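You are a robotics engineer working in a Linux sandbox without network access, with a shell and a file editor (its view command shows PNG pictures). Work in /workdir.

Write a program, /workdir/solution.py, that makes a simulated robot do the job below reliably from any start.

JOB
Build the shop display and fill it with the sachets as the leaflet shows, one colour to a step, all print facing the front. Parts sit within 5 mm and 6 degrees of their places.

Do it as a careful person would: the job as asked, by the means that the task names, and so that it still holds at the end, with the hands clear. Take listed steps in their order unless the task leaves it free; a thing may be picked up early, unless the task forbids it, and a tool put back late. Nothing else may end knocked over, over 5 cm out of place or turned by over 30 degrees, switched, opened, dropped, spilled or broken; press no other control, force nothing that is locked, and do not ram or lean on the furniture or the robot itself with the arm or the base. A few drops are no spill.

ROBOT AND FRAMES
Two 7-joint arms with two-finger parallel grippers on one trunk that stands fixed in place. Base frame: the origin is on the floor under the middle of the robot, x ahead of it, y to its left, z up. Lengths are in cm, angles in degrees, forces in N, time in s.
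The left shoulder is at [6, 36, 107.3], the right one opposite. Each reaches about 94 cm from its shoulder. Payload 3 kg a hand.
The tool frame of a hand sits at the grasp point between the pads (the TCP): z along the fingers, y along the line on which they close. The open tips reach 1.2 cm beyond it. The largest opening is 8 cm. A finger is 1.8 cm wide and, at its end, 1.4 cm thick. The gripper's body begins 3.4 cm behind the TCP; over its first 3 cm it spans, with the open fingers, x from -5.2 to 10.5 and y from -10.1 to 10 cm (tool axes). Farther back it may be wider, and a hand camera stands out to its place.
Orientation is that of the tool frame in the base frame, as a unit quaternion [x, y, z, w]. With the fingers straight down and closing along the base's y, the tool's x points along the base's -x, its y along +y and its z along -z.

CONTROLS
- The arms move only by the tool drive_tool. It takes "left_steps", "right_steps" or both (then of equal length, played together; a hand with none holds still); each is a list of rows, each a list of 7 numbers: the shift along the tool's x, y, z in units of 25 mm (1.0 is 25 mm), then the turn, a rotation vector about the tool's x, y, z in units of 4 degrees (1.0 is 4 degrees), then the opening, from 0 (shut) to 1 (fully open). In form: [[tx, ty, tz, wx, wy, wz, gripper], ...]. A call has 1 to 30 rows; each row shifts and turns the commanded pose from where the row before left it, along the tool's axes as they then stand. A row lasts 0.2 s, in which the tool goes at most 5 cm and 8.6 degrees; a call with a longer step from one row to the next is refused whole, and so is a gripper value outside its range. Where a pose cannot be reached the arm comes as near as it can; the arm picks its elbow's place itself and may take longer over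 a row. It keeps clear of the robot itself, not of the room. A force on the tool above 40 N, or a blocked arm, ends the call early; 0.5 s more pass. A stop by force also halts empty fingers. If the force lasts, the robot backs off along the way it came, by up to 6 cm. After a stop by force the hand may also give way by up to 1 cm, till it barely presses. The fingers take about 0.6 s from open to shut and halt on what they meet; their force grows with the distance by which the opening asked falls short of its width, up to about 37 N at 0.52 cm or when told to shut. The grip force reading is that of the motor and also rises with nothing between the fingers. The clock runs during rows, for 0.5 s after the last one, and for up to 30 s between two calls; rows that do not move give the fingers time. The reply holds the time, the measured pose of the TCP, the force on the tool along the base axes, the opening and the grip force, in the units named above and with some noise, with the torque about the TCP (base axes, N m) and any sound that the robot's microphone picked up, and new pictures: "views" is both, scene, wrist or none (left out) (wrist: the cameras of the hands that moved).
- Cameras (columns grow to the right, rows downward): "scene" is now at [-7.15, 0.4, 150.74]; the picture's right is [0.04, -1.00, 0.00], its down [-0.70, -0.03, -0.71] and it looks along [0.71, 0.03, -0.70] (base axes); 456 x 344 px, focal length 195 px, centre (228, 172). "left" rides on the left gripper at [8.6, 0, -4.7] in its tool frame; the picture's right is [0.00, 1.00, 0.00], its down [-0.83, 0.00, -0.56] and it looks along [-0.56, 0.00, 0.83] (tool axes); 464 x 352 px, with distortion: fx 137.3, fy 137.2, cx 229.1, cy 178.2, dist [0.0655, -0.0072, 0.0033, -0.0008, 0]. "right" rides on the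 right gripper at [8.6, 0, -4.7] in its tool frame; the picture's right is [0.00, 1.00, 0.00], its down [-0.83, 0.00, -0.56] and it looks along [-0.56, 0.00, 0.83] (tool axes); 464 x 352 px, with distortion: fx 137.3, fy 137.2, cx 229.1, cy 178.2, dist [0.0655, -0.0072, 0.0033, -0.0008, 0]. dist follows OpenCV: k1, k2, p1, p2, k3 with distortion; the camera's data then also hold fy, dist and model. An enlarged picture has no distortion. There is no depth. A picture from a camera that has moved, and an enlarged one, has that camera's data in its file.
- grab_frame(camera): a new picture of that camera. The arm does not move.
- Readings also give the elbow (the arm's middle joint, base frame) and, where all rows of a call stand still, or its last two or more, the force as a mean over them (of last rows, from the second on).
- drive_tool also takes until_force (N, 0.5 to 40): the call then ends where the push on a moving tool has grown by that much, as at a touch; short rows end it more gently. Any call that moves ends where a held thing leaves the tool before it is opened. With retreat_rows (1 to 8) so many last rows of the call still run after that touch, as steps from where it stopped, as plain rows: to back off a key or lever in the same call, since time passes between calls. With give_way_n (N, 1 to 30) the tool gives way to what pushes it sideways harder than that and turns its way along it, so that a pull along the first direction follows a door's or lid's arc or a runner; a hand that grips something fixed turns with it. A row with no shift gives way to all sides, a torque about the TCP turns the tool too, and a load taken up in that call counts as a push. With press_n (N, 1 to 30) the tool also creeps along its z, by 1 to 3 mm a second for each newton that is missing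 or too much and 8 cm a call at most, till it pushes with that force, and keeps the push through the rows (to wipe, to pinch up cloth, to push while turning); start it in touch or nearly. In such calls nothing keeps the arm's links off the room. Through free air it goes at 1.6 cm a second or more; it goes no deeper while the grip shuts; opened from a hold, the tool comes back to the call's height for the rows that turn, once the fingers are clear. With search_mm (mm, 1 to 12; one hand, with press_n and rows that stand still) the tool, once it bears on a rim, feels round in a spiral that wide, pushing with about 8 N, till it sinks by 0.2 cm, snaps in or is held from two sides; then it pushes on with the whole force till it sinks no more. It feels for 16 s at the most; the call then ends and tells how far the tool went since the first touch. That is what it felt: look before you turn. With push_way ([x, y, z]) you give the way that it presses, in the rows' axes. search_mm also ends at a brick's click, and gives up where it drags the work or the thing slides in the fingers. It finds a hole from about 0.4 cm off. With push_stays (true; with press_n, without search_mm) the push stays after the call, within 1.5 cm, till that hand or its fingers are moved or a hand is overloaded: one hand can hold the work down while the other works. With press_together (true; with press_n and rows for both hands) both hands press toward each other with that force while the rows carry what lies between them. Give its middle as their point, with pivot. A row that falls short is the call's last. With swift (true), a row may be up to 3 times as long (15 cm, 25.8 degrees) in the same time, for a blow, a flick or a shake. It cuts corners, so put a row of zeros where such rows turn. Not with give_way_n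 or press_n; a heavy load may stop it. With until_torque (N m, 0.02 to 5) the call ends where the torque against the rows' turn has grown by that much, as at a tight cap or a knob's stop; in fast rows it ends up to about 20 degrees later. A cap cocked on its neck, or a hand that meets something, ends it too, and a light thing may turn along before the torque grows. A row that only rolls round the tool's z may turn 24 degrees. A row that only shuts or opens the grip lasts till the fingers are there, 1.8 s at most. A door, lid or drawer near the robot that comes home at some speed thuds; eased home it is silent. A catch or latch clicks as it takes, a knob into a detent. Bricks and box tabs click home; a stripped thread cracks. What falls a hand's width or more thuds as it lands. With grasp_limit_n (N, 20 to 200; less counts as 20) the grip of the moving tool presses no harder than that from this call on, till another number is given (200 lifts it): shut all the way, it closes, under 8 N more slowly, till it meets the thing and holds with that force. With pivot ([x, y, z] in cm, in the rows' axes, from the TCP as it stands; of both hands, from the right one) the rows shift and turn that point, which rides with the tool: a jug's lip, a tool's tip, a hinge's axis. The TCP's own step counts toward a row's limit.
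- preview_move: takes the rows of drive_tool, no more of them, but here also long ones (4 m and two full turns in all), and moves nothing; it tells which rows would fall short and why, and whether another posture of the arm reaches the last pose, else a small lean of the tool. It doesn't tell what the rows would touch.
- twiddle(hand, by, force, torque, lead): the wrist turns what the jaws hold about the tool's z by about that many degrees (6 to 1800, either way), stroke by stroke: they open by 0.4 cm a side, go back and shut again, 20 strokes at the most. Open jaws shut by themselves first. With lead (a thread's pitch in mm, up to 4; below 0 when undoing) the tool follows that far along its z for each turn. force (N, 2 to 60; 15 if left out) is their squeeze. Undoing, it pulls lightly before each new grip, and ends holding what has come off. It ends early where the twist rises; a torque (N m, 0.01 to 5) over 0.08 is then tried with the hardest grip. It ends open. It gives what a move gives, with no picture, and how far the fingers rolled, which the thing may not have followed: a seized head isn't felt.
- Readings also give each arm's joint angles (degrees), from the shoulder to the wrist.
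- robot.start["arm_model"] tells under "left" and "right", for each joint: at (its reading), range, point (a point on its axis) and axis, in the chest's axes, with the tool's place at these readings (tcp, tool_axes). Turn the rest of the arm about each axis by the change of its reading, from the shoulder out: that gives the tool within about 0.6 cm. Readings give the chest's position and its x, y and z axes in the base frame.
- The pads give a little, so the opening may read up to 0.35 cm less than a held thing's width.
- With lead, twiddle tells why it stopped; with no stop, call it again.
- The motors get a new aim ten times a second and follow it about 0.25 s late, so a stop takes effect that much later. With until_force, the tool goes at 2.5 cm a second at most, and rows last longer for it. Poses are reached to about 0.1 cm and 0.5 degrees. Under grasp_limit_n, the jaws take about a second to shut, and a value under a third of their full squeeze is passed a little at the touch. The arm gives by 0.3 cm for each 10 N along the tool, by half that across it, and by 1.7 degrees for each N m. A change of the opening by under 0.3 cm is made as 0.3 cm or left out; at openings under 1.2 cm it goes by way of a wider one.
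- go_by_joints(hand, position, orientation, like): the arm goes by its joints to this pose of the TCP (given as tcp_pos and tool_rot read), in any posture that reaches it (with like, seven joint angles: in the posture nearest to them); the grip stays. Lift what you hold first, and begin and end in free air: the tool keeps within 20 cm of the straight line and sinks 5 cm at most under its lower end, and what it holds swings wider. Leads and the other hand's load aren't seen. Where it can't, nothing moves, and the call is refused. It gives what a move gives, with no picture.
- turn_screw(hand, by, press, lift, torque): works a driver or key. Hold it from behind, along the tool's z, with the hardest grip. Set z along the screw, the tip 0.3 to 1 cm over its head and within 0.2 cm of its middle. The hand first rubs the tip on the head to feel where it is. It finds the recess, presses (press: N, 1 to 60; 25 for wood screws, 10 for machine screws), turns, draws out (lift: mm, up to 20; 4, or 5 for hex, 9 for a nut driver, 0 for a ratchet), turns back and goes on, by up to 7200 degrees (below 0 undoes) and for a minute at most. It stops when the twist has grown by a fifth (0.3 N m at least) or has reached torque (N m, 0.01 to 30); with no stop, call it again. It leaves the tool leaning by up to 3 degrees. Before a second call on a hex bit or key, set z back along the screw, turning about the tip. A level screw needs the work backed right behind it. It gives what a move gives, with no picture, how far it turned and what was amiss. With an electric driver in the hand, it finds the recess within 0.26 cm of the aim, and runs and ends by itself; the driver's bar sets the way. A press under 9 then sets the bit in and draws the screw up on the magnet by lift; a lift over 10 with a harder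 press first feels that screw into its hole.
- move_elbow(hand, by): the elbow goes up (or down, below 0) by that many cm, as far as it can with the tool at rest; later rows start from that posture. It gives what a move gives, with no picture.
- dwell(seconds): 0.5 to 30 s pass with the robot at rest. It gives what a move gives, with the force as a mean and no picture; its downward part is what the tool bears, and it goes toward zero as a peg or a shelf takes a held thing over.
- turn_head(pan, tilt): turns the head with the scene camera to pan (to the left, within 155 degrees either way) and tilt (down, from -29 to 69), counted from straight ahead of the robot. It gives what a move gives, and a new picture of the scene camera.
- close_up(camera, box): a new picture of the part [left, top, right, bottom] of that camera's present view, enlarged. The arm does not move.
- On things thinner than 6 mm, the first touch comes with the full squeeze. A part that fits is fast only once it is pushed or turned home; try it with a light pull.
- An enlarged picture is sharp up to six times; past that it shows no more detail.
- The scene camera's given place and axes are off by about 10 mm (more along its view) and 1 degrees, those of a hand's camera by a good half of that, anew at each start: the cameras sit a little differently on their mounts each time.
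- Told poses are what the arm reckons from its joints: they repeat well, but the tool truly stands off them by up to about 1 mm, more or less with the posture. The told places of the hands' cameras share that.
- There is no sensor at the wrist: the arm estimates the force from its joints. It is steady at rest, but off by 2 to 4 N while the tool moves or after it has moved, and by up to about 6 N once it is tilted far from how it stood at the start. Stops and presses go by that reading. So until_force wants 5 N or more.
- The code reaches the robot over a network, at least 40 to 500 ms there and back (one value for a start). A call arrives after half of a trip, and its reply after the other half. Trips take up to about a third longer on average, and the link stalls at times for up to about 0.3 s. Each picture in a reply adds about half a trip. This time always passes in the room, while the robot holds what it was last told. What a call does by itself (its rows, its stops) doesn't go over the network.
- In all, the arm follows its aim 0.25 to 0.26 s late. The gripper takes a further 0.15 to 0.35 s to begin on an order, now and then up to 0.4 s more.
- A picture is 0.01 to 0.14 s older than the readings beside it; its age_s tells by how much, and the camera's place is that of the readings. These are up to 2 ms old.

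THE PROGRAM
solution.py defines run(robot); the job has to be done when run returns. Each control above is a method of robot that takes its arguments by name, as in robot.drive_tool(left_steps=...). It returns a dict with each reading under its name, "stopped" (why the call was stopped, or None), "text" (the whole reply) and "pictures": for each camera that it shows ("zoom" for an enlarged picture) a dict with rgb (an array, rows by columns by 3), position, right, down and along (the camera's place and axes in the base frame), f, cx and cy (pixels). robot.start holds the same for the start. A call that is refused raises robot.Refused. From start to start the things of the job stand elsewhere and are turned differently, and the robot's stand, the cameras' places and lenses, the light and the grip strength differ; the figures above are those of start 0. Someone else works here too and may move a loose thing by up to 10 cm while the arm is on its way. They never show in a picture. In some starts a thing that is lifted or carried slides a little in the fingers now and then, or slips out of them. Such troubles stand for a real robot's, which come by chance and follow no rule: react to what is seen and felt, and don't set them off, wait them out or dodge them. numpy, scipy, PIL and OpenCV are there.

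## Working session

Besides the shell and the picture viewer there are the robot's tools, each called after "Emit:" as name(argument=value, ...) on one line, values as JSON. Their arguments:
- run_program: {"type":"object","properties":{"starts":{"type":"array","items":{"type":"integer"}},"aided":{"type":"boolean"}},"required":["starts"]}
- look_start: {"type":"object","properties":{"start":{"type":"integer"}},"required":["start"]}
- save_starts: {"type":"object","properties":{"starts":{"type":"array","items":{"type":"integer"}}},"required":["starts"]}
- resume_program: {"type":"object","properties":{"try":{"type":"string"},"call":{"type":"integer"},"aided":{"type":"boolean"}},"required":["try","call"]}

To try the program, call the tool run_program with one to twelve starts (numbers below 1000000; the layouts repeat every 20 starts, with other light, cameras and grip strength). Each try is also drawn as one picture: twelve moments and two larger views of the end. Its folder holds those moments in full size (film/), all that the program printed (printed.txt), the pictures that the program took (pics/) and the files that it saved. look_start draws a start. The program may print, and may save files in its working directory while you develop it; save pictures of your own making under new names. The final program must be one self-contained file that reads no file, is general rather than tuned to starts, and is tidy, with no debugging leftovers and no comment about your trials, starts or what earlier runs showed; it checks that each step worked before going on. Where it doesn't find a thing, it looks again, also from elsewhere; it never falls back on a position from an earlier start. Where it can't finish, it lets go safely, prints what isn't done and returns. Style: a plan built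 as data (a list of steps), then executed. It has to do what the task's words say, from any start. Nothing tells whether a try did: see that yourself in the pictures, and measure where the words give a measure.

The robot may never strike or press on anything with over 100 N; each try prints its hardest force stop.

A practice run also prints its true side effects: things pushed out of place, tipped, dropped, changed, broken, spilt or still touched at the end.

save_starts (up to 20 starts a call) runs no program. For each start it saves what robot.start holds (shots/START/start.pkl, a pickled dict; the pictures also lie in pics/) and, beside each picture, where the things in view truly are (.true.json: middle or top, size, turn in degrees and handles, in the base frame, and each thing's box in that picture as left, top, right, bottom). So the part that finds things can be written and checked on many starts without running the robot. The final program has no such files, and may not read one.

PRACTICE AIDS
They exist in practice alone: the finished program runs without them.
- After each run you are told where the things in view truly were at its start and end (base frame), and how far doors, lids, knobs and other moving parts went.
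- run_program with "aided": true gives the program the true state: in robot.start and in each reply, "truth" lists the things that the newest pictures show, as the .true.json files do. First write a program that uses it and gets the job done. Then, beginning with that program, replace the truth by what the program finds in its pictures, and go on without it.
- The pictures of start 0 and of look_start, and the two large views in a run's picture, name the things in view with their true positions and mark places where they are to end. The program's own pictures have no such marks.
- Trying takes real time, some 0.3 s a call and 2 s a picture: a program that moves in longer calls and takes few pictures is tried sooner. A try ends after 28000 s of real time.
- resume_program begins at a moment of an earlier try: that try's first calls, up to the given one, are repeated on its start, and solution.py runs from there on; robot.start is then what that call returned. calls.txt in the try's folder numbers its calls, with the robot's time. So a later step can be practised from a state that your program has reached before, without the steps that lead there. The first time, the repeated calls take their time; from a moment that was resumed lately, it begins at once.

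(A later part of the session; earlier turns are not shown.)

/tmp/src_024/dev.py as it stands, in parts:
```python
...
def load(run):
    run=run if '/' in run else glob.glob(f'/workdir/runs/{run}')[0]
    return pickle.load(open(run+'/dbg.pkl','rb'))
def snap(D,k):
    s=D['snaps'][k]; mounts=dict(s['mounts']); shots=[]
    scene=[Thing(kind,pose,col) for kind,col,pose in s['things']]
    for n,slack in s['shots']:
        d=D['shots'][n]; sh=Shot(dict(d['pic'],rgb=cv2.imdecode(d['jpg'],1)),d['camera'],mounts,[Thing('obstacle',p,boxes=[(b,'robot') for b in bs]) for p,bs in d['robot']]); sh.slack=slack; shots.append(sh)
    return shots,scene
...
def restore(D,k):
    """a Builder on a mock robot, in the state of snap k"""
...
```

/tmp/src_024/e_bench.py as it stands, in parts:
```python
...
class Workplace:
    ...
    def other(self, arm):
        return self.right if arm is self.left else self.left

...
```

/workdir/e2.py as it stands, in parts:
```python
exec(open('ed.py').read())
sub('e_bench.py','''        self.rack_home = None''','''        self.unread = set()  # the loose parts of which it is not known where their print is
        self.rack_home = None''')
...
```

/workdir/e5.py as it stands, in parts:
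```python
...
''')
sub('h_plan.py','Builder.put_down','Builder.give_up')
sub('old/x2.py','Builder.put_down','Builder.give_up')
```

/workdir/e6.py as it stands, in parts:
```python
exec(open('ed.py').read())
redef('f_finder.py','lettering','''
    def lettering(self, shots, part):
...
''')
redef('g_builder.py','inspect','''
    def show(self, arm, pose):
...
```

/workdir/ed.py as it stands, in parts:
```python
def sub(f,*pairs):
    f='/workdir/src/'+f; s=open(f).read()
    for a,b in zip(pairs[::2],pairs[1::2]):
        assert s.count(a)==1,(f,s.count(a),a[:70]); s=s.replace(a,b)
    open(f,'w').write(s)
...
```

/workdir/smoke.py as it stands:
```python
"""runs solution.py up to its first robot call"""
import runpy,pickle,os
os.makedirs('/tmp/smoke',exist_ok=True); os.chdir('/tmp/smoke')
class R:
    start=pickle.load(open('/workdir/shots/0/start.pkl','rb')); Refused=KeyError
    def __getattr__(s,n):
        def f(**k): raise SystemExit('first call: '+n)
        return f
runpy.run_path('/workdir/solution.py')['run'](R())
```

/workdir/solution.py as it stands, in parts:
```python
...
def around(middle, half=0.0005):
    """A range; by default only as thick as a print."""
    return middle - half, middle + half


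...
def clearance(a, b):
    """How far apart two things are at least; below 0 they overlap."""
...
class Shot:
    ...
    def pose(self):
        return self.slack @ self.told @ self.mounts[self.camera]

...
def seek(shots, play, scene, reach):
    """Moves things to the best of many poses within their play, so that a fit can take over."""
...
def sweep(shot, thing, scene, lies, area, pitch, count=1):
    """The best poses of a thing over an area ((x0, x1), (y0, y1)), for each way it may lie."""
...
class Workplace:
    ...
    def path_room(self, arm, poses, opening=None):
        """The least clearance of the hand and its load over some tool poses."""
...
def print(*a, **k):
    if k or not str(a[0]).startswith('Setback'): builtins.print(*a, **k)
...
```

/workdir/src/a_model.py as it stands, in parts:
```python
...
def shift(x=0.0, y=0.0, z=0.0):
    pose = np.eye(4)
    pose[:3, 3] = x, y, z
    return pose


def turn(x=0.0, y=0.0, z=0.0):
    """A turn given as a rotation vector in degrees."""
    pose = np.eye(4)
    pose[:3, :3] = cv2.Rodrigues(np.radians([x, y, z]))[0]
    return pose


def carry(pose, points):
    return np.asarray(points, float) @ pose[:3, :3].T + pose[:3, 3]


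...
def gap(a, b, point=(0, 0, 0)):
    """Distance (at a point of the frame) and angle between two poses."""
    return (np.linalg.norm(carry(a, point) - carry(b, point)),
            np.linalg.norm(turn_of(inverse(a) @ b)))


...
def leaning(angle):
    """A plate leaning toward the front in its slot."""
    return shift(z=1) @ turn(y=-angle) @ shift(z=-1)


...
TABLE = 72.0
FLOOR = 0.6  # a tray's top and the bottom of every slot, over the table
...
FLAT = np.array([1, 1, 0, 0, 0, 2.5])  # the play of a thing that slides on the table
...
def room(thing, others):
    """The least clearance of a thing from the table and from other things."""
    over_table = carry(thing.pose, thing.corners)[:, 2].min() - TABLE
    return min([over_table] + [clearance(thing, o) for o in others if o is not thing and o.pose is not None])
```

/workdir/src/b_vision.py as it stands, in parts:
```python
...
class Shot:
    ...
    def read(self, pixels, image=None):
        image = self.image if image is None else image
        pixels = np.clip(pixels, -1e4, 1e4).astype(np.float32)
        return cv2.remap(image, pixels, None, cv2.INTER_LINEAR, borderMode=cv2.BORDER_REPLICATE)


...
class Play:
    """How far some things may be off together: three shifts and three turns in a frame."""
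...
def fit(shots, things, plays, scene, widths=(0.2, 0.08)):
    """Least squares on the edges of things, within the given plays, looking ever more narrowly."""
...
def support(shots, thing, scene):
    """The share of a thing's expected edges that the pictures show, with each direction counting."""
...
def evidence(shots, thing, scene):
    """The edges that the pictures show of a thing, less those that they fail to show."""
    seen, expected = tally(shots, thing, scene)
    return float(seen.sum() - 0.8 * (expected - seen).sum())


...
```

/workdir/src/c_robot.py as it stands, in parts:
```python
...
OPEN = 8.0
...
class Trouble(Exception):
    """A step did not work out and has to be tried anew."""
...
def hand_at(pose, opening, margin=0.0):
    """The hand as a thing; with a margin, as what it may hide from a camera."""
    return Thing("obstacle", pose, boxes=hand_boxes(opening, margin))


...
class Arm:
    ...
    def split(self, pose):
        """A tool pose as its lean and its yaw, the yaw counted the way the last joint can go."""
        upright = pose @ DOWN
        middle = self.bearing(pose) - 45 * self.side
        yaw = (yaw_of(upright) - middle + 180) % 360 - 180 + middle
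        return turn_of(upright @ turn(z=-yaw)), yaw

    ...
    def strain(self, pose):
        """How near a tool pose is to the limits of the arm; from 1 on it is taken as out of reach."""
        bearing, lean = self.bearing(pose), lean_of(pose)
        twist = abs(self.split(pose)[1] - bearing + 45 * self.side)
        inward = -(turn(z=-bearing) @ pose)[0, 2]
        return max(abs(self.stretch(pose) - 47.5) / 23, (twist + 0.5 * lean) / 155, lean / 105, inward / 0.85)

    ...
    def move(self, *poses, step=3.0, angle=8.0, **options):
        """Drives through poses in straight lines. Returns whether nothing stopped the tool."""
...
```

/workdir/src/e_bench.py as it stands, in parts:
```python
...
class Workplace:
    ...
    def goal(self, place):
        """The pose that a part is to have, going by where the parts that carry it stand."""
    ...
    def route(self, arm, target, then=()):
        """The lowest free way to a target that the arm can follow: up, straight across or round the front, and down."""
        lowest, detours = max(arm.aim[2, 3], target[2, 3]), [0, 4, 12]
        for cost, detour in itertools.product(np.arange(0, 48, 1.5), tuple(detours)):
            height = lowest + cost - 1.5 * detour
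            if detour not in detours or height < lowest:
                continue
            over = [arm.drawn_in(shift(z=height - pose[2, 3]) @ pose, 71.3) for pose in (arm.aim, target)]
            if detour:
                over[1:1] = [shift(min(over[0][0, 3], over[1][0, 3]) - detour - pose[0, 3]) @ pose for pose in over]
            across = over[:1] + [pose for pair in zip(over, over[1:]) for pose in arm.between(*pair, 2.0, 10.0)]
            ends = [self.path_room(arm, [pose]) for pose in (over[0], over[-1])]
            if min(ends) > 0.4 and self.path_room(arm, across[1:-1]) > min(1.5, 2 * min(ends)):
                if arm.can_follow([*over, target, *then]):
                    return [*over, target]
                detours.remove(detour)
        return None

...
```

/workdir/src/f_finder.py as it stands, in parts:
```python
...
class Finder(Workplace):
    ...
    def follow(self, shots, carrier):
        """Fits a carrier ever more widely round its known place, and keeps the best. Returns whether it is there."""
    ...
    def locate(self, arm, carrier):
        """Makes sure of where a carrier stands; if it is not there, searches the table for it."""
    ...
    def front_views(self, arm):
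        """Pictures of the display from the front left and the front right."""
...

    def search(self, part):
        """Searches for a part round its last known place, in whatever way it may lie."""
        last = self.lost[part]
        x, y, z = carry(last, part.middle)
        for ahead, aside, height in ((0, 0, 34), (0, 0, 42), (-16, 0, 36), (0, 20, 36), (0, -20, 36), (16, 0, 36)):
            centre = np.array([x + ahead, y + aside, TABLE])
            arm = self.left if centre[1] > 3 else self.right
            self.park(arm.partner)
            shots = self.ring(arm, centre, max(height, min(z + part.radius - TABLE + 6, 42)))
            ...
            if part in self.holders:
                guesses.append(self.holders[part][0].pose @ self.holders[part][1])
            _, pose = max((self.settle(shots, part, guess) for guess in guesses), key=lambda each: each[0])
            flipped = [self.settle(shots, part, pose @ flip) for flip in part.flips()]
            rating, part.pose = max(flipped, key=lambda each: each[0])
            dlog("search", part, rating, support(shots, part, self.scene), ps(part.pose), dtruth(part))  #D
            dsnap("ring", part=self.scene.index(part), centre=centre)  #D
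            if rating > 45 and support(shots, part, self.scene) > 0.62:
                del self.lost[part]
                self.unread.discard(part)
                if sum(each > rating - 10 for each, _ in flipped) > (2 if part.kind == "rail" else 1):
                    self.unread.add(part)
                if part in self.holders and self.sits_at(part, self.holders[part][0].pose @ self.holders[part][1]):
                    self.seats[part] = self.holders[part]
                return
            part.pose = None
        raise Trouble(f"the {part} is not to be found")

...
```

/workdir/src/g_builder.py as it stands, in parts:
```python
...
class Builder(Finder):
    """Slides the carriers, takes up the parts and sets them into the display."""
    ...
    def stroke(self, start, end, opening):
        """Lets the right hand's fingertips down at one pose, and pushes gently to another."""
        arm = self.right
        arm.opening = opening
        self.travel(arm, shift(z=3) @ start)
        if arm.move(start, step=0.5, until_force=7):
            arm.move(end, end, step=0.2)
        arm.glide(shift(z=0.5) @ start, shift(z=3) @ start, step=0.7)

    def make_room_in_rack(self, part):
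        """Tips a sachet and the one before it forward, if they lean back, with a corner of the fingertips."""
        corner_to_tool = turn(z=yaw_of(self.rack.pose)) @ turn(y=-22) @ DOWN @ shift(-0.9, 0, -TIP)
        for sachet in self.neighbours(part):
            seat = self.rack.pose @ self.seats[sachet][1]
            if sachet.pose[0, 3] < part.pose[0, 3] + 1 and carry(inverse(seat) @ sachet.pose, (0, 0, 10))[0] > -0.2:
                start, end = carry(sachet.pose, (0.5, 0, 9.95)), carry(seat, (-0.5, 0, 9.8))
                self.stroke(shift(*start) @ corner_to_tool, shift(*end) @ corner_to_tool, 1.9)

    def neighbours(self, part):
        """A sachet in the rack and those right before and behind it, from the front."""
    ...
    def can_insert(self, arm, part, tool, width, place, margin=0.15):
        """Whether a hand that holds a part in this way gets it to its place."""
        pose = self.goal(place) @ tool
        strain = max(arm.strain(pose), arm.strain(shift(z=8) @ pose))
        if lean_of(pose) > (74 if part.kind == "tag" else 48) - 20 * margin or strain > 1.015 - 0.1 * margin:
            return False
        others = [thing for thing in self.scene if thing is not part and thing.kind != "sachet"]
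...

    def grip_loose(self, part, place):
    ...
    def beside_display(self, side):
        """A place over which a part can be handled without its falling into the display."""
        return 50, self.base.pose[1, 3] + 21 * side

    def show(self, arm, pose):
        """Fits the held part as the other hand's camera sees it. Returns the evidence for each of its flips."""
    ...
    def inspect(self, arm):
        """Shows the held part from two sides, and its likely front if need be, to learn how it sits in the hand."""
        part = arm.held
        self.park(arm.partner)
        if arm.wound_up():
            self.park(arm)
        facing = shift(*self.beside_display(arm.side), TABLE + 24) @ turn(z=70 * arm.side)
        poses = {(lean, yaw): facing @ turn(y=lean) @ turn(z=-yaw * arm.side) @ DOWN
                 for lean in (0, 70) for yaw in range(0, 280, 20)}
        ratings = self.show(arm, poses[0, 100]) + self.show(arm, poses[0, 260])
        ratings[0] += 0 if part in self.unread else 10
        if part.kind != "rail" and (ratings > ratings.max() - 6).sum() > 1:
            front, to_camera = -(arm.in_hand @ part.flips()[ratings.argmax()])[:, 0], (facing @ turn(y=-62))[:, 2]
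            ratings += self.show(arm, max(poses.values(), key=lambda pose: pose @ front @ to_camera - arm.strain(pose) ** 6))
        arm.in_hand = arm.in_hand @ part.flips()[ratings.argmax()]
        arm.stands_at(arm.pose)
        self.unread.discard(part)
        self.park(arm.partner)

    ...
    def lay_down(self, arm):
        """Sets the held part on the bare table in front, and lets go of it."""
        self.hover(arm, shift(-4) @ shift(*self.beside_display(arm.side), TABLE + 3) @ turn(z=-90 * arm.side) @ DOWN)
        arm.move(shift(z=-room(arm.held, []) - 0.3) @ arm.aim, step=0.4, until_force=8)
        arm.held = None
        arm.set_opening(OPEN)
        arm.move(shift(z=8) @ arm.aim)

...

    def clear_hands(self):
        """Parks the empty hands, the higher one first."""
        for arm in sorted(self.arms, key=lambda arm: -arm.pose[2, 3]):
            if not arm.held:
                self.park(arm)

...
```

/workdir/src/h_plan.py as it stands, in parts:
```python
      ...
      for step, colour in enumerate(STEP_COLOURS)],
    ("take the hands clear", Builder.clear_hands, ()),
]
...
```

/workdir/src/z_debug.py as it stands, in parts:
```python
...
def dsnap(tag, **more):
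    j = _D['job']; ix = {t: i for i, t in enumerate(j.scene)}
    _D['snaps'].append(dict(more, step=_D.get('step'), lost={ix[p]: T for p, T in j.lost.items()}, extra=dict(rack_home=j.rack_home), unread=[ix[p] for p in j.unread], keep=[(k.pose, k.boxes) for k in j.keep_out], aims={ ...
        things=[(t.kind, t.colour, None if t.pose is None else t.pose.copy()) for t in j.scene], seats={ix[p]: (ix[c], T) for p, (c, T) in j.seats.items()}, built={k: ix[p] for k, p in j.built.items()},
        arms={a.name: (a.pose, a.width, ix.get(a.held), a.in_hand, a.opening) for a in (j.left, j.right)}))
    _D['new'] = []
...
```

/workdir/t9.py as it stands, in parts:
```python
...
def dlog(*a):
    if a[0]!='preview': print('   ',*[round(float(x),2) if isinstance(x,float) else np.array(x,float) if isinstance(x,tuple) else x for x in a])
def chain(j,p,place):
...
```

```bash
cd /workdir; cat > e7.py <<'E'
exec(open('ed.py').read())
sub('f_finder.py','''    def search(self, part):''','''    def level(self, shots, part):
        """Takes a part as lying flat on the table or on a carrier, if it nearly does and the pictures allow it."""
        fitted, rating = part.pose, evidence(shots, part, self.scene)
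        normal = fitted[:3, np.abs(fitted[2, :3]).argmax()]
        upright = turn(*np.degrees(np.cross(normal, (0, 0, np.sign(normal[2])))))
        flat = shift(*part.centre) @ upright @ shift(*-part.centre) @ fitted
        rise = min(TABLE + np.array([0, FLOOR, 2.0, 2.6]) - carry(flat, part.corners)[:, 2].min(), key=abs)
        if abs(normal[2]) > 0.992 and abs(rise) < 0.35:
            part.pose = shift(z=rise) @ flat
            fit(shots, [part], [Play([part], 0.4 * FLAT, shift(*part.centre))], self.scene)
            dlog("level", part, rating, evidence(shots, part, self.scene), rise, gap(flat, fitted)[1])  #D
            if evidence(shots, part, self.scene) < 0.8 * rating or room(part, self.scene) < -0.25:
                part.pose = fitted

    def search(self, part):''',
'''                del self.lost[part]
''','''                del self.lost[part]
                self.level(shots, part)
''')
sub('e_bench.py','[0, 4, 12]','[0, 4, 8, 12]')
sub('g_builder.py','''        if arm.move(start, step=0.5, until_force=7):
''','''        arm.move(start, step=0.5, until_force=7)
        if gap(arm.pose, start)[0] < 0.3:
''','(0.5, 0, 9.95)','(0.5, 0, 10.05)',
'''shift(*end) @ corner_to_tool, 1.9)
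''','''shift(*end) @ corner_to_tool, 1.9)
                sachet.pose = seat @ leaning(4.5)
''',
'return 50, self.base','return 53, self.base',
'shift(-4) @ shift(*self.beside','shift(-7) @ shift(*self.beside',
'TABLE + 24) @ turn(z=70 * arm.side)','TABLE + 13 + part.radius) @ turn(z=70 * arm.side)')
E
python3 e7.py; cat > t13.py <<'E'
__name__='x'; exec(open('t9.py').read())
for r in sorted(glob.glob('runs/02[456]_*')):
    D=load(r)
    for k,s in enumerate(D['snaps']):
        if s['tag']!='ring': continue
        j=restore(D,k); shots,_=snap(D,k); shots=shots[-7:]; p=j.scene[s['part']]; j.lost={}
        if support(shots,p,j.scene)<.62: continue
        b=p.pose; L=[]; _d=dlog; dlog=lambda *a: L.append(a); j.level(shots,p); dlog=_d
        if L:
            t=[t for t in s['truth'] if p.kind in t['name'] and np.linalg.norm(p.centre-t['centre'])<1]
            print(r[5:],k,p,np.round(L[0][2:],1),'kept' if p.pose is b else 'LEVEL',(p.centre-t[0]['centre'],t[0]['tilt']) if t else '')
        if (r[5:],k) in (('026_start16',58),('026_start3',61)): chain(j,p,('tag',1))
E
OMP_NUM_THREADS=1 python3 t13.py | ./cp.sh 150
```

```text
024_start0 23 side [606.1 625.2 -.1 .8] LEVEL (([-.02, .08, .]), 90)
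024_start11 31 side [130.9 111.1 -.1 1.1] LEVEL (([. , .02, .]), 0)
024_start16 23 side [594.4 593.3 -.1 .2] kept (([-.04, .05, .06]), 0)
024_start16 38 rail [506.6 511.6 . 1.2] LEVEL (([.01, -.11, .]), 0)
024_start16 120 black tag [142.1 159.6 .1 1.2] LEVEL 
024_start16 125 black tag [108.5 103.5 -. 3.7] LEVEL 
024_start16 132 white tag [149.3 148.1 -. 1.1] kept 
024_start2 19 side [559.4 557.8 -. .6] LEVEL (([-.05, .01, .]), 90)
024_start5 47 green sachet [212.7 82.6 -.1 6.1] kept (([-.19, .11, .13]), 6)
024_start5 96 header [575.6 616.2 -.1 .1] kept 
024_start5 108 white tag [79.5 79.2 .1 .6] LEVEL 
024_start5 111 white tag [121.5 121.8 -. 1.4] LEVEL 
024_start6 21 side [558.9 559.9 -.1 .5] LEVEL (([.02, -.08, .]), 90)
024_start6 55 green sachet [227.7 235.8 -.2 2.6] kept (([-.07, -.03, .23]), 2)
024_start6 114 header [556.5 -131.5 -.2 4.5] kept 
024_start7 23 side [591.9 601.6 .1 2.] LEVEL (([.02, -.08, .3]), 93)
024_start7 37 rail [495.4 516. .1 1.5] LEVEL (([-.02, .05, .]), 0)
024_start7 44 rail [496.2 511.3 .1 .6] LEVEL (([-.08, .03, .]), 0)
024_start7 57 rail [526.1 538. .1 .1] LEVEL (([-.06, .14, .]), 0)
024_start7 69 green sachet [216.9 84.9 -.2 .3] kept (([.07, .03, .05]), 90)
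025_start1 126 white tag [192.4 192.1 -.1 1.1] LEVEL 
025_start1 129 white tag [154.4 145.9 -. 3.1] LEVEL 
025_start16 83 black tag [141.3 140.6 . 1.5] LEVEL 
025_start16 94 white tag [120.6 120.9 -. .3] LEVEL 
026_start1 60 black tag [150.3 153.8 .2 1.5] LEVEL 
026_start1 63 black tag [114.1 112.4 . 1.] LEVEL 
026_start1 75 white tag [121. 121.1 -. .4] LEVEL 
026_start16 55 black tag [132.5 131.6 . .7] LEVEL 
026_start16 58 black tag [140.5 133.1 -. 2.3] LEVEL 
 grip black tag left 5.58 [1. . .3 .11 .59] [-1.11 . 1.03 -. 70. .] 20.0 7.8
 handover black tag True 7.0 [-.27 . 4.5 . 160. .] [51.99 20.67 93.41 54.01 88.55 38.42] 79.11 58.66 10
 OK 1
026_start16 68 white tag [120.1 93.9 -.2 3.9] kept 
026_start3 61 black tag [85.8 109.9 .1 5.] LEVEL 
 grip black tag left 5.15 [1. . .3 .1 .39] [.85 -. 2.1 -69.28 -69.28 69.28] .01 5.0
 handover black tag True 7.0 [-.2 . 4.07 . 160. .] [53.41 24.39 93.57 32.31 148.58 -76.62] 54.3 59.8 11
 OK 1
026_start3 72 white tag [120.8 120.1 -. 2.1] LEVEL 
026_start5 32 rail [491. 490.8 -. .3] LEVEL (([-.08, -.07, .]), 0)
026_start5 58 black tag [128.3 132.8 -. 1.8] LEVEL 
026_start5 69 white tag [121.9 123.4 . 1.7] LEVEL 
026_start5 74 white tag [102.5 104.2 -.1 1.9] LEVEL 
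```

```bash
cd /workdir; grep -c 'def level' src/f_finder.py; awk 'length>120 && !/#D$/ {print FILENAME":"FNR": "$0}' src/[a-y]_*.py | sed 's/^src\///; s/: \+/: /'
```

```text
1
b_where.py:6: lines = [cv2.Canny(np.clip(image * (70, 30, 30) + (-150, 110, 110), 0, 255).astype(np.uint8), 16, 36, L2gradient=True)
b_where.py:38: beyond = np.abs(carry(inverse(thing.pose), cloud)[:, None] - thing.boxes.mean(1)) - np.ptp(thing.boxes, axis=1) / 2
b_where.py:51: grid = np.stack(np.meshgrid(*(np.arange(a - 1, b + 1, cell) for a, b in zip(thing.low, thing.high)), indexing="ij"), -1)
b_where.py:63: to_cells = (np.diag([1 / cell] * 3 + [1]) @ shift(*1 + cell / 2 - thing.low) @ inverse(placings))[:, :3].astype(np.float32)
b_where.py:72: on_line = (np.linalg.norm(np.cross(cloud - origin, along), axis=1) < 0.3) & (np.abs((cloud - origin) @ along) < 2.5 * reach)
b_where.py:80: local = local[(local[:, 1] > -0.6) & (np.abs(local[:, 2] + 1.2) < 1.8) & (np.abs(local[:, :2]) < 2 * thing.radius).all(1)]
b_where.py:87: if carry(pose, thing.corners)[:, 2].min() > TABLE - 1.2 and all(other.query(corners)[0].max() > 1.2 for _, other in poses):
c_robot.py:197: self.read(self.robot.go_by_joints(hand=self.name, position=pose[:3, 3].tolist(), like=[facing, 0, 0, 125, 0, 55, facing],
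c_robot.py:220: local = np.c_[np.clip(local[:, :2] / np.maximum(local[:, 2:], 0.5), (-1.4, -1.1), (1.4, 1.1)), np.ones(len(local))]
c_robot.py:222: pixels = cv2.projectPoints(local, np.zeros(3), np.zeros(3), matrix, np.array(lens.get("dist", np.zeros(5))))[0][:, 0]
d_grips.py:52: across, ups = np.linspace(1 - half, half - 1, 2 * int(half / 2) + 1), np.linspace(1, height - 1, int(height / 2) + 1)
f_finder.py:187: poses = sweep(shots[0], self.rails[0], self.scene, lies, (around(x + 2, 6), around(y, 14)), 0.4, len(self.rails))
f_finder.py:219: fit(shots[::2], [part], [Play([part], (1, 1, 1, 6, 6, 6), pose @ shift(*part.middle))], self.scene, (0.5, 0.25, 0.1))
g_builder.py:30: arm.move(*[arm.aim] * 6, shift(*way) @ arm.aim, step=0.4, press_n=10, push_way=(-arm.aim[2, :3]).tolist())
g_builder.py:74: """The grip for a part that stands in its holder: round it as it leans, then upright so that it does not bind."""
g_builder.py:138: clearance(hand_at(pose, width + 1), sachet) > margin - 0.65 for sachet in self.sachets if sachet in self.seats)
g_builder.py:208: moves = [way * each for each in np.arange(1, length + 0.1, 1.5)] + [way * length + (0, 0, z) for z in (2, 5, 9)]
g_builder.py:276: seek(shots, Play([arm.held], (0.5 * reach, 0, 0.5 * reach, 0, 6 * reach, 0), arm.pose), self.scene, 2.5 * reach)
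g_builder.py:320: ratings += self.show(arm, max(poses.values(), key=lambda pose: pose @ front @ to_camera - arm.strain(pose) ** 6))
g_builder.py:343: if self.path_room(giver, [giving]) > 2 and all(room(hand_at(each, OPEN), others) > 2 for each in taking):
```

```bash
cd /workdir; cat > e8.py <<'E'
exec(open('ed.py').read())
sub('b_where.py',
'''    lines = [cv2.Canny(np.clip(image * (70, 30, 30) + (-150, 110, 110), 0, 255).astype(np.uint8), 16, 36, L2gradient=True)
             for image in images]
''','''    scaled = [np.clip(image * (70, 30, 30) + (-150, 110, 110), 0, 255).astype(np.uint8) for image in images]
    lines = [cv2.Canny(image, 16, 36, L2gradient=True) for image in scaled]
''',
'''            beyond = np.abs(carry(inverse(thing.pose), cloud)[:, None] - thing.boxes.mean(1)) - np.ptp(thing.boxes, axis=1) / 2
''','''            local = carry(inverse(thing.pose), cloud)
            beyond = np.abs(local[:, None] - thing.boxes.mean(1)) - np.ptp(thing.boxes, axis=1) / 2
''',
'''    grid = np.stack(np.meshgrid(*(np.arange(a - 1, b + 1, cell) for a, b in zip(thing.low, thing.high)), indexing="ij"), -1)
''','''    ticks = [np.arange(low - 1, high + 1, cell) for low, high in zip(thing.low, thing.high)]
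    grid = np.stack(np.meshgrid(*ticks, indexing="ij"), -1)
''',
'''    to_cells = (np.diag([1 / cell] * 3 + [1]) @ shift(*1 + cell / 2 - thing.low) @ inverse(placings))[:, :3].astype(np.float32)
''','''    to_cells = np.diag([1 / cell] * 3 + [1]) @ shift(*1 + cell / 2 - thing.low) @ inverse(placings)
    to_cells = to_cells[:, :3].astype(np.float32)
''',
'''< 0.3) & (np.abs((cloud - origin) @ along) < 2.5 * reach)
''','''< 0.3)
            on_line &= np.abs((cloud - origin) @ along) < 2.5 * reach
''','on_line = (np.linalg.norm(np.cross(cloud - origin, along), axis=1) < 0.3)','on_line = np.linalg.norm(np.cross(cloud - origin, along), axis=1) < 0.3',
''' < 1.8) & (np.abs(local[:, :2]) < 2 * thing.radius).all(1)]
''',''' < 1.8)]
        local = local[(np.abs(local[:, :2]) < 2 * thing.radius).all(1)]
''',
'''        if carry(pose, thing.corners)[:, 2].min() > TABLE - 1.2 and all(other.query(corners)[0].max() > 1.2 for _, other in poses):
''','''        is_new = all(other.query(corners)[0].max() > 1.2 for _, other in poses)
        if is_new and carry(pose, thing.corners)[:, 2].min() > TABLE - 1.2:
''')
sub('c_robot.py',
'''        self.read(self.robot.go_by_joints(hand=self.name, position=pose[:3, 3].tolist(), like=[facing, 0, 0, 125, 0, 55, facing],
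                                          orientation=Rotation.from_matrix(pose[:3, :3]).as_quat().tolist()))
''','''        orientation = Rotation.from_matrix(pose[:3, :3]).as_quat().tolist()
        self.read(self.robot.go_by_joints(hand=self.name, position=pose[:3, 3].tolist(), orientation=orientation,
                                          like=[facing, 0, 0, 125, 0, 55, facing]))
''',
'''        local = np.c_[np.clip(local[:, :2] / np.maximum(local[:, 2:], 0.5), (-1.4, -1.1), (1.4, 1.1)), np.ones(len(local))]
''','''        local = np.clip(local / np.maximum(local[:, 2:], 0.5), (-1.4, -1.1, 1), (1.4, 1.1, 1))
''',
'''        pixels = cv2.projectPoints(local, np.zeros(3), np.zeros(3), matrix, np.array(lens.get("dist", np.zeros(5))))[0][:, 0]
''','''        distortion = np.array(lens.get("dist", np.zeros(5)))
        pixels = cv2.projectPoints(local, np.zeros(3), np.zeros(3), matrix, distortion)[0][:, 0]
''')
sub('d_grips.py','''    across, ups = np.linspace(1 - half, half - 1, 2 * int(half / 2) + 1), np.linspace(1, height - 1, int(height / 2) + 1)
''','''    across = np.linspace(1 - half, half - 1, 2 * int(half / 2) + 1)
    ups = np.linspace(1, height - 1, int(height / 2) + 1)
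''')
sub('f_finder.py','''        poses = sweep(shots[0], self.rails[0], self.scene, lies, (around(x + 2, 6), around(y, 14)), 0.4, len(self.rails))
''','''        area = around(x + 2, 6), around(y, 14)
        poses = sweep(shots[0], self.rails[0], self.scene, lies, area, 0.4, len(self.rails))
''','''        fit(shots[::2], [part], [Play([part], (1, 1, 1, 6, 6, 6), pose @ shift(*part.middle))], self.scene, (0.5, 0.25, 0.1))
''','''        play = Play([part], (1, 1, 1, 6, 6, 6), pose @ shift(*part.middle))
        fit(shots[::2], [part], [play], self.scene, (0.5, 0.25, 0.1))
''')
sub('g_builder.py','''                arm.move(*[arm.aim] * 6, shift(*way) @ arm.aim, step=0.4, press_n=10, push_way=(-arm.aim[2, :3]).tolist())
''','''                downward = (-arm.aim[2, :3]).tolist()
                arm.move(*[arm.aim] * 6, shift(*way) @ arm.aim, step=0.4, press_n=10, push_way=downward)
''','"""The grip for a part that stands in its holder: round','"""The grip for a part in its holder: round',
'''        return all(room(hand_at(shift(z=z) @ pose, min(width + 1, OPEN)), others) > margin for z in (0, 4)) and all(
            clearance(hand_at(pose, width + 1), sachet) > margin - 0.65 for sachet in self.sachets if sachet in self.seats)
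''','''        hands = [hand_at(shift(z=z) @ pose, min(width + 1, OPEN)) for z in (0, 4)]
        return all(room(hand, others) > margin for hand in hands) and all(
            clearance(hands[0], sachet) > margin - 0.65 for sachet in self.sachets if sachet in self.seats)
''','''            moves = [way * each for each in np.arange(1, length + 0.1, 1.5)] + [way * length + (0, 0, z) for z in (2, 5, 9)]
''','''            moves = [way * each for each in np.arange(1, length + 0.1, 1.5)]
            moves += [way * length + (0, 0, z) for z in (2, 5, 9)]
''','''            seek(shots, Play([arm.held], (0.5 * reach, 0, 0.5 * reach, 0, 6 * reach, 0), arm.pose), self.scene, 2.5 * reach)
''','''            seek(shots, Play([arm.held], reach * np.array([0.5, 0, 0.5, 0, 6, 0]), arm.pose), self.scene, 2.5 * reach)
''','''            ratings += self.show(arm, max(poses.values(), key=lambda pose: pose @ front @ to_camera - arm.strain(pose) ** 6))
''','''            best = max(poses.values(), key=lambda pose: pose @ front @ to_camera - arm.strain(pose) ** 6)
            ratings += self.show(arm, best)
''','''                if self.path_room(giver, [giving]) > 2 and all(room(hand_at(each, OPEN), others) > 2 for each in taking):
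''','''                if min(self.path_room(giver, [giving]), *(room(hand_at(each, OPEN), others) for each in taking)) > 2:
''')
E
python3 e8.py; awk 'length>120 && !/#D$/ {print FILENAME":"FNR}' src/[a-y]_*.py; python3 build.py final; python3 smoke.py 2>&1 | tail -2; grep -nE 'dlog|dsnap|dtruth|dmove|djob|dshot|dskip|truth|open\(' solution.py; cat > undef.py <<'E'
import builtins,dis,types
c=compile(open('/workdir/solution.py').read(),'s','exec'); g={}; exec(c,g); used=set()
def walk(c):
    for i in dis.get_instructions(c):
        if i.opname in('LOAD_GLOBAL','LOAD_NAME','LOAD_ATTR'): used.add(i.argval)
        if i.opname=='LOAD_GLOBAL' and i.argval not in g and not hasattr(builtins,i.argval): print('undefined',c.co_name,i.argval)
    for k in c.co_consts:
        if isinstance(k,types.CodeType): walk(k)
walk(c)
print('unused',[n for n in list(g)+[m for v in g.values() if isinstance(v,type) and v.__module__=='builtins' for m in vars(v)] if n not in used and not n.startswith('__')])
E
python3 undef.py; grep -n -B1 -A3 'self.keep_out = \[\]' solution.py; cat aud.py | head -40; ls runs/020_start43 runs/020_start43/film; ls runs/020_start43/pics | tail -3
```

```text
1947 lines
first call: preview_move
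unused ['run']
971-        self.rack_home = None  # where the rack stood, if it has been slid
972:        self.keep_out = []
973-
974-    def group(self, carrier):
975-        """A carrier with the parts that sit in it."""
"""aud.py RUN...: the largest fitted offset (mm) and angle of each kind of part from its nominal place at the end"""
exec(open('/workdir/src/dev.py').read())
def nominal(place):
    kind,*w=place
    if kind=='side': return shift(SIDE_X,w[0]*SIDE_Y,FLOOR)
    if kind=='tag': return shift(TAG_X,w[0]*TAG_Y,FLOOR)
    if kind=='header': return shift(HEADER_X,0,FLOOR+HEADER_Z)
    x,z=STEPS[w[0]]
    return shift(x+.07,0,FLOOR+z) if kind=='rail' else shift(x+.07,w[1]*POCKET_Y,2*FLOOR+z)
for pat in sys.argv[1:]:
  for r in sorted(glob.glob('/workdir/runs/'+pat)):
    D=load(r); s=D['snaps'][-1]; B=s['things'][0][2]; out={}
    for place,i in s['built'].items():
        k,c,P=s['things'][i]; t=Thing(k,P,c)
        if P is None: continue
        if k=='rail' and P[:3,0]@B[:3,0]<0: P=P@turn(z=180)
        out.setdefault(k,[]).append(gap(P,B@nominal(place),t.middle))
    print(r.split('/')[-1],len(s['built']),' '.join(f"{k} {10*np.max(v,0)[0]:.1f}/{np.max(v,0)[1]:.1f}" for k,v in out.items()))
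runs/020_start43:
calls.txt
dbg.pkl
film
film.png
log.txt
pics
printed.txt
solution.py

runs/020_start43/film:
00_0s.png
01_41s.png
02_69s.png
03_104s.png
04_138s.png
05_208s.png
06_262s.png
07_362s.png
08_450s.png
09_624s.png
10_737s.png
11_841s.png
543_zoom.png
544_zoom.json
544_zoom.png
```

```bash
cd /workdir; cat > e9.py <<'E'
exec(open('ed.py').read())
sub('g_builder.py','''    def clear_hands(self):''','''    def check_display(self):
        """Looks the finished display over from the front, and tells how far its parts are off their places."""
        shots = self.front_views(self.right)
        if not self.follow(shots, self.base):
            self.locate(self.right, self.base)
            raise Trouble("the display was not where it had been")
        dlog("check", [(p.kind[0], round(evidence(shots, p, self.scene))) for p in self.built.values()])  #D
        dsnap("check")  #D
        for part in self.built.values():
            if evidence(shots, part, self.scene) < -8:
                raise Trouble(f"the {part} does not show in its place")
        offsets = [gap(part.pose, self.goal(place), part.middle) for place, part in self.built.items()]
        distance, angle = np.max(offsets, axis=0)
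        print(f"The parts sit within {10 * distance:.1f} mm and {angle:.1f} degrees of their places.")

    def clear_hands(self):''')
sub('h_plan.py','''    ("take the hands clear"''','''    ("check the display", Builder.check_display, ()),
    ("take the hands clear"''')
E
python3 e9.py; python3 build.py final; python3 smoke.py 2>&1 | tail -1; python3 undef.py
```

```text
1961 lines
first call: preview_move
unused ['run']
```

Emit:
run_program(starts=[102,107,108,111])

```text
start 102: the program ran to its end; ended at 1350 s after 677 calls; force stops 0; side effects: none; picture: runs/027_start102/film.png
truly, at the start (base frame, cm): display base middle [66.7, -1.7, 73.0], turned -95.0 degrees; stepped side middle [61.3, -40.3, 79.0], turned -90.0 degrees; stepped side middle [61.3, -44.7, 79.0], turned -90.0 degrees; pocket rail middle [66.7, 38.4, 74.0], turned -164.0 degrees; pocket rail middle [67.9, 31.3, 74.0], turned 3.0 degrees; pocket rail middle [68.2, 26.3, 74.0], turned 3.0 degrees; pocket rail middle [68.5, 21.3, 74.0], turned 3.0 degrees; pocket rail middle [68.8, 16.3, 74.0], turned 3.0 degrees; moringa sachet middle [63.3, -31.4, 77.8], turned -90.0 degrees; moringa sachet middle [56.1, -22.0, 77.8], turned -90.0 degrees; roselle sachet middle [66.9, -31.4, 77.8], turned -90.0 degrees; roselle sachet middle [59.7, -22.0, 77.8], turned -90.0 degrees; lemongrass sachet middle [52.5, -22.0, 77.8], turned -90.0 degrees; lemongrass sachet middle [59.7, -31.4, 77.8], turned -90.0 degrees; blue pea sachet middle [56.1, -31.4, 77.8], turned -90.0 degrees; blue pea sachet middle [66.9, -22.0, 77.8], turned -90.0 degrees
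truly, at the end (base frame, cm): display base middle [56.7, -2.0, 73.0], turned -95.0 degrees; stepped side middle [59.0, 7.7, 79.0], turned -94.0 degrees; stepped side middle [57.4, -12.0, 79.0], turned -95.0 degrees; pocket rail middle [62.8, -2.5, 82.4], turned -95.0 degrees; pocket rail middle [59.8, -2.3, 80.8], turned 85.0 degrees; pocket rail middle [56.8, -2.1, 79.2], turned 85.0 degrees; pocket rail middle [53.8, -1.8, 77.6], turned 85.0 degrees; pocket rail middle [50.8, -1.5, 76.0], turned 86.0 degrees; moringa sachet middle [50.6, -6.3, 80.5], turned -94.0 degrees; moringa sachet middle [51.4, 3.1, 80.5], turned -94.0 degrees; roselle sachet middle [53.7, -6.4, 82.1], turned -95.0 degrees; roselle sachet middle [54.4, 2.9, 82.0], turned -95.0 degrees; lemongrass sachet middle [57.5, 2.7, 83.6], turned -95.0 degrees; lemongrass sachet middle [56.7, -6.7, 83.7], turned -95.0 degrees; blue pea sachet middle [59.6, -6.9, 85.3], turned -95.0 degrees; blue pea sachet middle [60.3, 2.5, 85.2], turned -95.0 degrees
The parts sit within 7.0 mm and 4.0 degrees of their places.
The display is built and filled.

start 107: the program ran to its end; ended at 1242 s after 742 calls; force stops 0; side effects: none; picture: runs/027_start107/film.png
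truly, at the start (base frame, cm): display base middle [81.6, -6.9, 73.0], turned -92.0 degrees; stepped side middle [75.1, -45.1, 79.0], turned -93.0 degrees; stepped side middle [74.9, -49.5, 79.0], turned -93.0 degrees; pocket rail middle [80.3, 30.4, 74.0], turned 1.0 degrees; pocket rail middle [80.3, 25.4, 74.0], turned 1.0 degrees; pocket rail middle [80.4, 20.4, 74.0], turned 1.0 degrees; pocket rail middle [80.5, 15.4, 74.0], turned 1.0 degrees; pocket rail middle [80.5, 10.4, 74.0], turned 1.0 degrees; moringa sachet middle [77.5, -36.4, 77.8], turned -93.0 degrees; moringa sachet middle [70.8, -26.6, 77.8], turned -93.0 degrees; roselle sachet middle [81.1, -36.5, 77.8], turned -93.0 degrees; roselle sachet middle [74.4, -26.8, 77.8], turned -93.0 degrees; lemongrass sachet middle [67.2, -26.4, 77.8], turned -93.0 degrees; lemongrass sachet middle [73.9, -36.2, 77.8], turned -93.0 degrees; blue pea sachet middle [70.3, -36.0, 77.8], turned -93.0 degrees; blue pea sachet middle [81.6, -27.1, 77.8], turned -93.0 degrees
truly, at the end (base frame, cm): display base middle [66.2, -7.6, 73.0], turned -92.0 degrees; stepped side middle [68.2, 2.2, 79.0], turned -92.0 degrees; stepped side middle [67.3, -17.6, 79.0], turned -92.0 degrees; pocket rail middle [72.4, -8.0, 82.4], turned 87.0 degrees; pocket rail middle [69.4, -7.8, 80.8], turned 87.0 degrees; pocket rail middle [66.4, -7.8, 79.2], turned 88.0 degrees; pocket rail middle [63.4, -7.6, 77.6], turned 88.0 degrees; pocket rail middle [60.4, -7.5, 76.0], turned 88.0 degrees; moringa sachet middle [60.4, -12.0, 80.5], turned -92.0 degrees; moringa sachet middle [60.8, -2.9, 80.4], turned -92.0 degrees; roselle sachet middle [63.5, -12.3, 82.0], turned -92.0 degrees; roselle sachet middle [63.9, -3.0, 82.0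], turned -92.0 degrees; lemongrass sachet middle [66.8, -3.0, 83.6], turned -92.0 degrees; lemongrass sachet middle [66.4, -12.6, 83.7], turned -92.0 degrees; blue pea sachet middle [69.4, -12.5, 85.3], turned -93.0 degrees; blue pea sachet middle [69.8, -3.2, 85.2], turned -93.0 degrees
Setback: the rail slipped out of the fingers.
The parts sit within 4.9 mm and 2.6 degrees of their places.
The display is built and filled.

start 108: the program ran to its end; ended at 1422 s after 833 calls; force stops 0; side effects: none; picture: runs/027_start108/film.png
truly, at the start (base frame, cm): display base middle [65.8, 3.5, 73.0], turned -90.0 degrees; stepped side middle [61.3, -35.3, 79.0], turned -90.0 degrees; stepped side middle [61.3, -39.7, 79.0], turned -90.0 degrees; pocket rail middle [63.0, 43.9, 73.9], turned 10.0 degrees; pocket rail middle [65.6, 36.1, 74.0], turned 5.0 degrees; pocket rail middle [66.0, 31.1, 74.0], turned 5.0 degrees; pocket rail middle [66.4, 26.1, 74.0], turned 5.0 degrees; pocket rail middle [66.8, 21.1, 74.0], turned 5.0 degrees; moringa sachet middle [63.3, -26.4, 77.8], turned -90.0 degrees; moringa sachet middle [56.1, -17.0, 77.8], turned -90.0 degrees; roselle sachet middle [66.9, -26.4, 77.8], turned -90.0 degrees; roselle sachet middle [59.7, -17.0, 77.8], turned -90.0 degrees; lemongrass sachet middle [52.5, -17.0, 77.8], turned -90.0 degrees; lemongrass sachet middle [59.7, -26.4, 77.8], turned -90.0 degrees; blue pea sachet middle [56.1, -26.4, 77.8], turned -90.0 degrees; blue pea sachet middle [66.9, -17.0, 77.8], turned -90.0 degrees
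truly, at the end (base frame, cm): display base middle [55.1, 3.1, 73.0], turned -89.0 degrees; stepped side middle [56.5, 13.1, 79.0], turned -89.0 degrees; stepped side middle [56.7, -6.7, 79.0], turned -89.0 degrees; pocket rail middle [61.3, 3.1, 82.4], turned 91.0 degrees; pocket rail middle [58.3, 3.0, 80.8], turned 91.0 degrees; pocket rail middle [55.2, 3.0, 79.2], turned 91.0 degrees; pocket rail middle [52.3, 3.0, 77.6], turned 91.0 degrees; pocket rail middle [49.2, 3.0, 76.0], turned 91.0 degrees; moringa sachet middle [49.5, -1.7, 80.4], turned -89.0 degrees; moringa sachet middle [49.4, 7.7, 80.5], turned -89.0 degrees; roselle sachet middle [52.5, -1.8, 82.0], turned -89.0 degrees; roselle sachet middle [52.4, 7.8, 82.1], turned -89.0 degrees; lemongrass sachet middle [55.4, 7.6, 83.7], turned -89.0 degrees; lemongrass sachet middle [55.5, -1.8, 83.6], turned -89.0 degrees; blue pea sachet middle [58.5, -1.7, 85.3], turned -89.0 degrees; blue pea sachet middle [58.4, 7.7, 85.3], turned -89.0 degrees
Setback: the rail slipped out of the fingers.
Setback: the black tag slipped out of the fingers.
Setback: the white tag slipped out of the fingers.
The parts sit within 5.8 mm and 5.5 degrees of their places.
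The display is built and filled.

start 111: the program ran to its end; ended at 1239 s after 687 calls; force stops 1, the hardest at 40 N; side effects: none; picture: runs/027_start111/film.png
truly, at the start (base frame, cm): display base middle [71.9, 8.0, 73.0], turned -91.0 degrees; stepped side middle [66.3, -30.3, 79.0], turned -90.0 degrees; stepped side middle [66.3, -34.7, 79.0], turned -90.0 degrees; pocket rail middle [70.5, 44.9, 74.0], turned 174.0 degrees; pocket rail middle [73.0, 40.3, 74.0], turned -3.0 degrees; pocket rail middle [72.7, 35.3, 74.0], turned -3.0 degrees; pocket rail middle [72.5, 30.4, 74.0], turned -3.0 degrees; pocket rail middle [72.2, 25.4, 74.0], turned -3.0 degrees; moringa sachet middle [68.3, -21.4, 77.8], turned -90.0 degrees; moringa sachet middle [61.1, -12.0, 77.8], turned -90.0 degrees; roselle sachet middle [71.9, -21.4, 77.8], turned -90.0 degrees; roselle sachet middle [64.7, -12.0, 77.8], turned -90.0 degrees; lemongrass sachet middle [57.5, -12.0, 77.8], turned -90.0 degrees; lemongrass sachet middle [64.7, -21.4, 77.8], turned -90.0 degrees; blue pea sachet middle [61.1, -21.4, 77.8], turned -90.0 degrees; blue pea sachet middle [71.9, -12.0, 77.8], turned -90.0 degrees
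truly, at the end (base frame, cm): display base middle [57.3, 7.6, 73.0], turned -91.0 degrees; stepped side middle [59.0, 17.4, 79.0], turned -91.0 degrees; stepped side middle [58.7, -2.3, 79.0], turned -91.0 degrees; pocket rail middle [63.5, 7.5, 82.4], turned 89.0 degrees; pocket rail middle [60.5, 7.4, 80.8], turned -91.0 degrees; pocket rail middle [57.5, 7.5, 79.2], turned -91.0 degrees; pocket rail middle [54.5, 7.6, 77.6], turned -91.0 degrees; pocket rail middle [51.5, 7.7, 76.0], turned -91.0 degrees; moringa sachet middle [51.7, 3.1, 80.4], turned -91.0 degrees; moringa sachet middle [51.8, 12.5, 80.4], turned -91.0 degrees; roselle sachet middle [54.7, 3.0, 82.0], turned -91.0 degrees; roselle sachet middle [54.8, 12.4, 82.0], turned -91.0 degrees; lemongrass sachet middle [57.9, 12.3, 83.6], turned -91.0 degrees; lemongrass sachet middle [57.7, 2.9, 83.6], turned -91.0 degrees; blue pea sachet middle [60.6, 2.9, 85.2], turned -91.0 degrees; blue pea sachet middle [60.8, 12.2, 85.2], turned -91.0 degrees
The parts sit within 5.6 mm and 3.0 degrees of their places.
The display is built and filled.
```

```bash
cd /workdir; ls runs/027_start102; ls runs/027_start102/pics | tail -6; cat runs/027_start102/pics/$(ls runs/027_start102/pics | grep json | tail -1) | tr -d ' \n' | cut -c1-600; echo; cat > tru.py <<'E'
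import numpy as np,sys
np.set_printoptions(precision=1,suppress=True,linewidth=200)
def off(name,yaw,t):
    P=np.array(t.split(),float).reshape(-1,2); b=P[0]; P=P[1:]
    N=[(1.5,9.8),(1.5,-9.8)]+[(-5.87+3*k,0) for k in (4,3,2,1,0)]
    best=None
    for a in np.radians(yaw+90+np.linspace(-.5,.5,11)):
        L=(P-b)@np.array([[np.cos(a),-np.sin(a)],[np.sin(a),np.cos(a)]])
        n=np.array(N+[(-5.87+3*(i//2),4.7*np.sign(L[7+i,1])) for i in range(len(L)-7)]); e=10*(L-n); c=(e[:2]**2).sum()
        if best is None or c<best[0]: best=c,e
    e=best[1]; d=np.linalg.norm(e,axis=1); print(name,'sides %.1f rails %.1f sachets %.1f'%(d[:2].max(),d[2:7].max(),d[7:].max()),'x',e[7:,0],'y',e[7:,1])
E
cat > t14.py <<'E'
from tru import off
off(102,-95,'56.7 -2.0 59.0 7.7 57.4 -12.0 62.8 -2.5 59.8 -2.3 56.8 -2.1 53.8 -1.8 50.8 -1.5 50.6 -6.3 51.4 3.1 53.7 -6.4 54.4 2.9 57.5 2.7 56.7 -6.7 59.6 -6.9 60.3 2.5')
off(107,-92,'66.2 -7.6 68.2 2.2 67.3 -17.6 72.4 -8.0 69.4 -7.8 66.4 -7.8 63.4 -7.6 60.4 -7.5 60.4 -12.0 60.8 -2.9 63.5 -12.3 63.9 -3.0 66.8 -3.0 66.4 -12.6 69.4 -12.5 69.8 -3.2')
off(108,-89,'55.1 3.1 56.5 13.1 56.7 -6.7 61.3 3.1 58.3 3.0 55.2 3.0 52.3 3.0 49.2 3.0 49.5 -1.7 49.4 7.7 52.5 -1.8 52.4 7.8 55.4 7.6 55.5 -1.8 58.5 -1.7 58.4 7.7')
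off(111,-91,'57.3 7.6 59.0 17.4 58.7 -2.3 63.5 7.5 60.5 7.4 57.5 7.5 54.5 7.6 51.5 7.7 51.7 3.1 51.8 12.5 54.7 3.0 54.8 12.4 57.9 12.3 57.7 2.9 60.6 2.9 60.8 12.2')
E
python3 t14.py; grep -n -i -E 'stop|40' runs/027_start111/calls.txt | grep -v 'c[0-9]*40\b' | grep -i stop | head -5 | cut -c1-250; grep -n press_n runs/027_start111/calls.txt | cut -c1-200; sed -n 60,62p runs/027_start111/calls.txt | cut -c1-200
```

```text
calls.txt
film
film.png
pics
printed.txt
solution.py
726_zoom.json
726_zoom.png
732_zoom.json
732_zoom.png
735_zoom.json
735_zoom.png
{"position":[31.72,12.06,104.13],"right":[0.4887,0.8725,-0.0024],"down":[0.5708,-0.3176,0.7572],"along":[0.6598,-0.3714,-0.6533],"f":303.0,"cx":242.7,"cy":176.5,"age_s":0.026}

102 sides 1.1 rails 0.9 sachets 2.9 x [1.4 1.7 2.4 1.8 2.8 2.6 1.6 0.9] y [-0.9 -0.5  0.7 -0.   0.5  0.2  0.5  0.8]
107 sides 1.5 rails 2.1 sachets 4.2 x [2.7 2.7 3.8 3.7 2.7 2.9 2.8 2.7] y [ 0.5 -2.4 -1.1 -2.  -0.8 -2.9 -0.6 -1.5]
108 sides 1.8 rails 1.6 sachets 3.0 x [2.1 2.3 2.1 2.3 2.2 2.1 2.1 2.3] y [-0.3 -0.3 -1.7  0.3 -2.  -2.  -1.4 -1.4]
111 sides 0.9 rails 1.7 sachets 4.0 x [3.4 2.9 3.4 2.9 4.  3.4 2.4 3. ] y [ 1.1  1.1  0.6  0.6  0.1  0.1  0.5 -0.5]
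60 84.2 s drive_tool
61 84.4 s preview_move
62 89.7 s drive_tool
```

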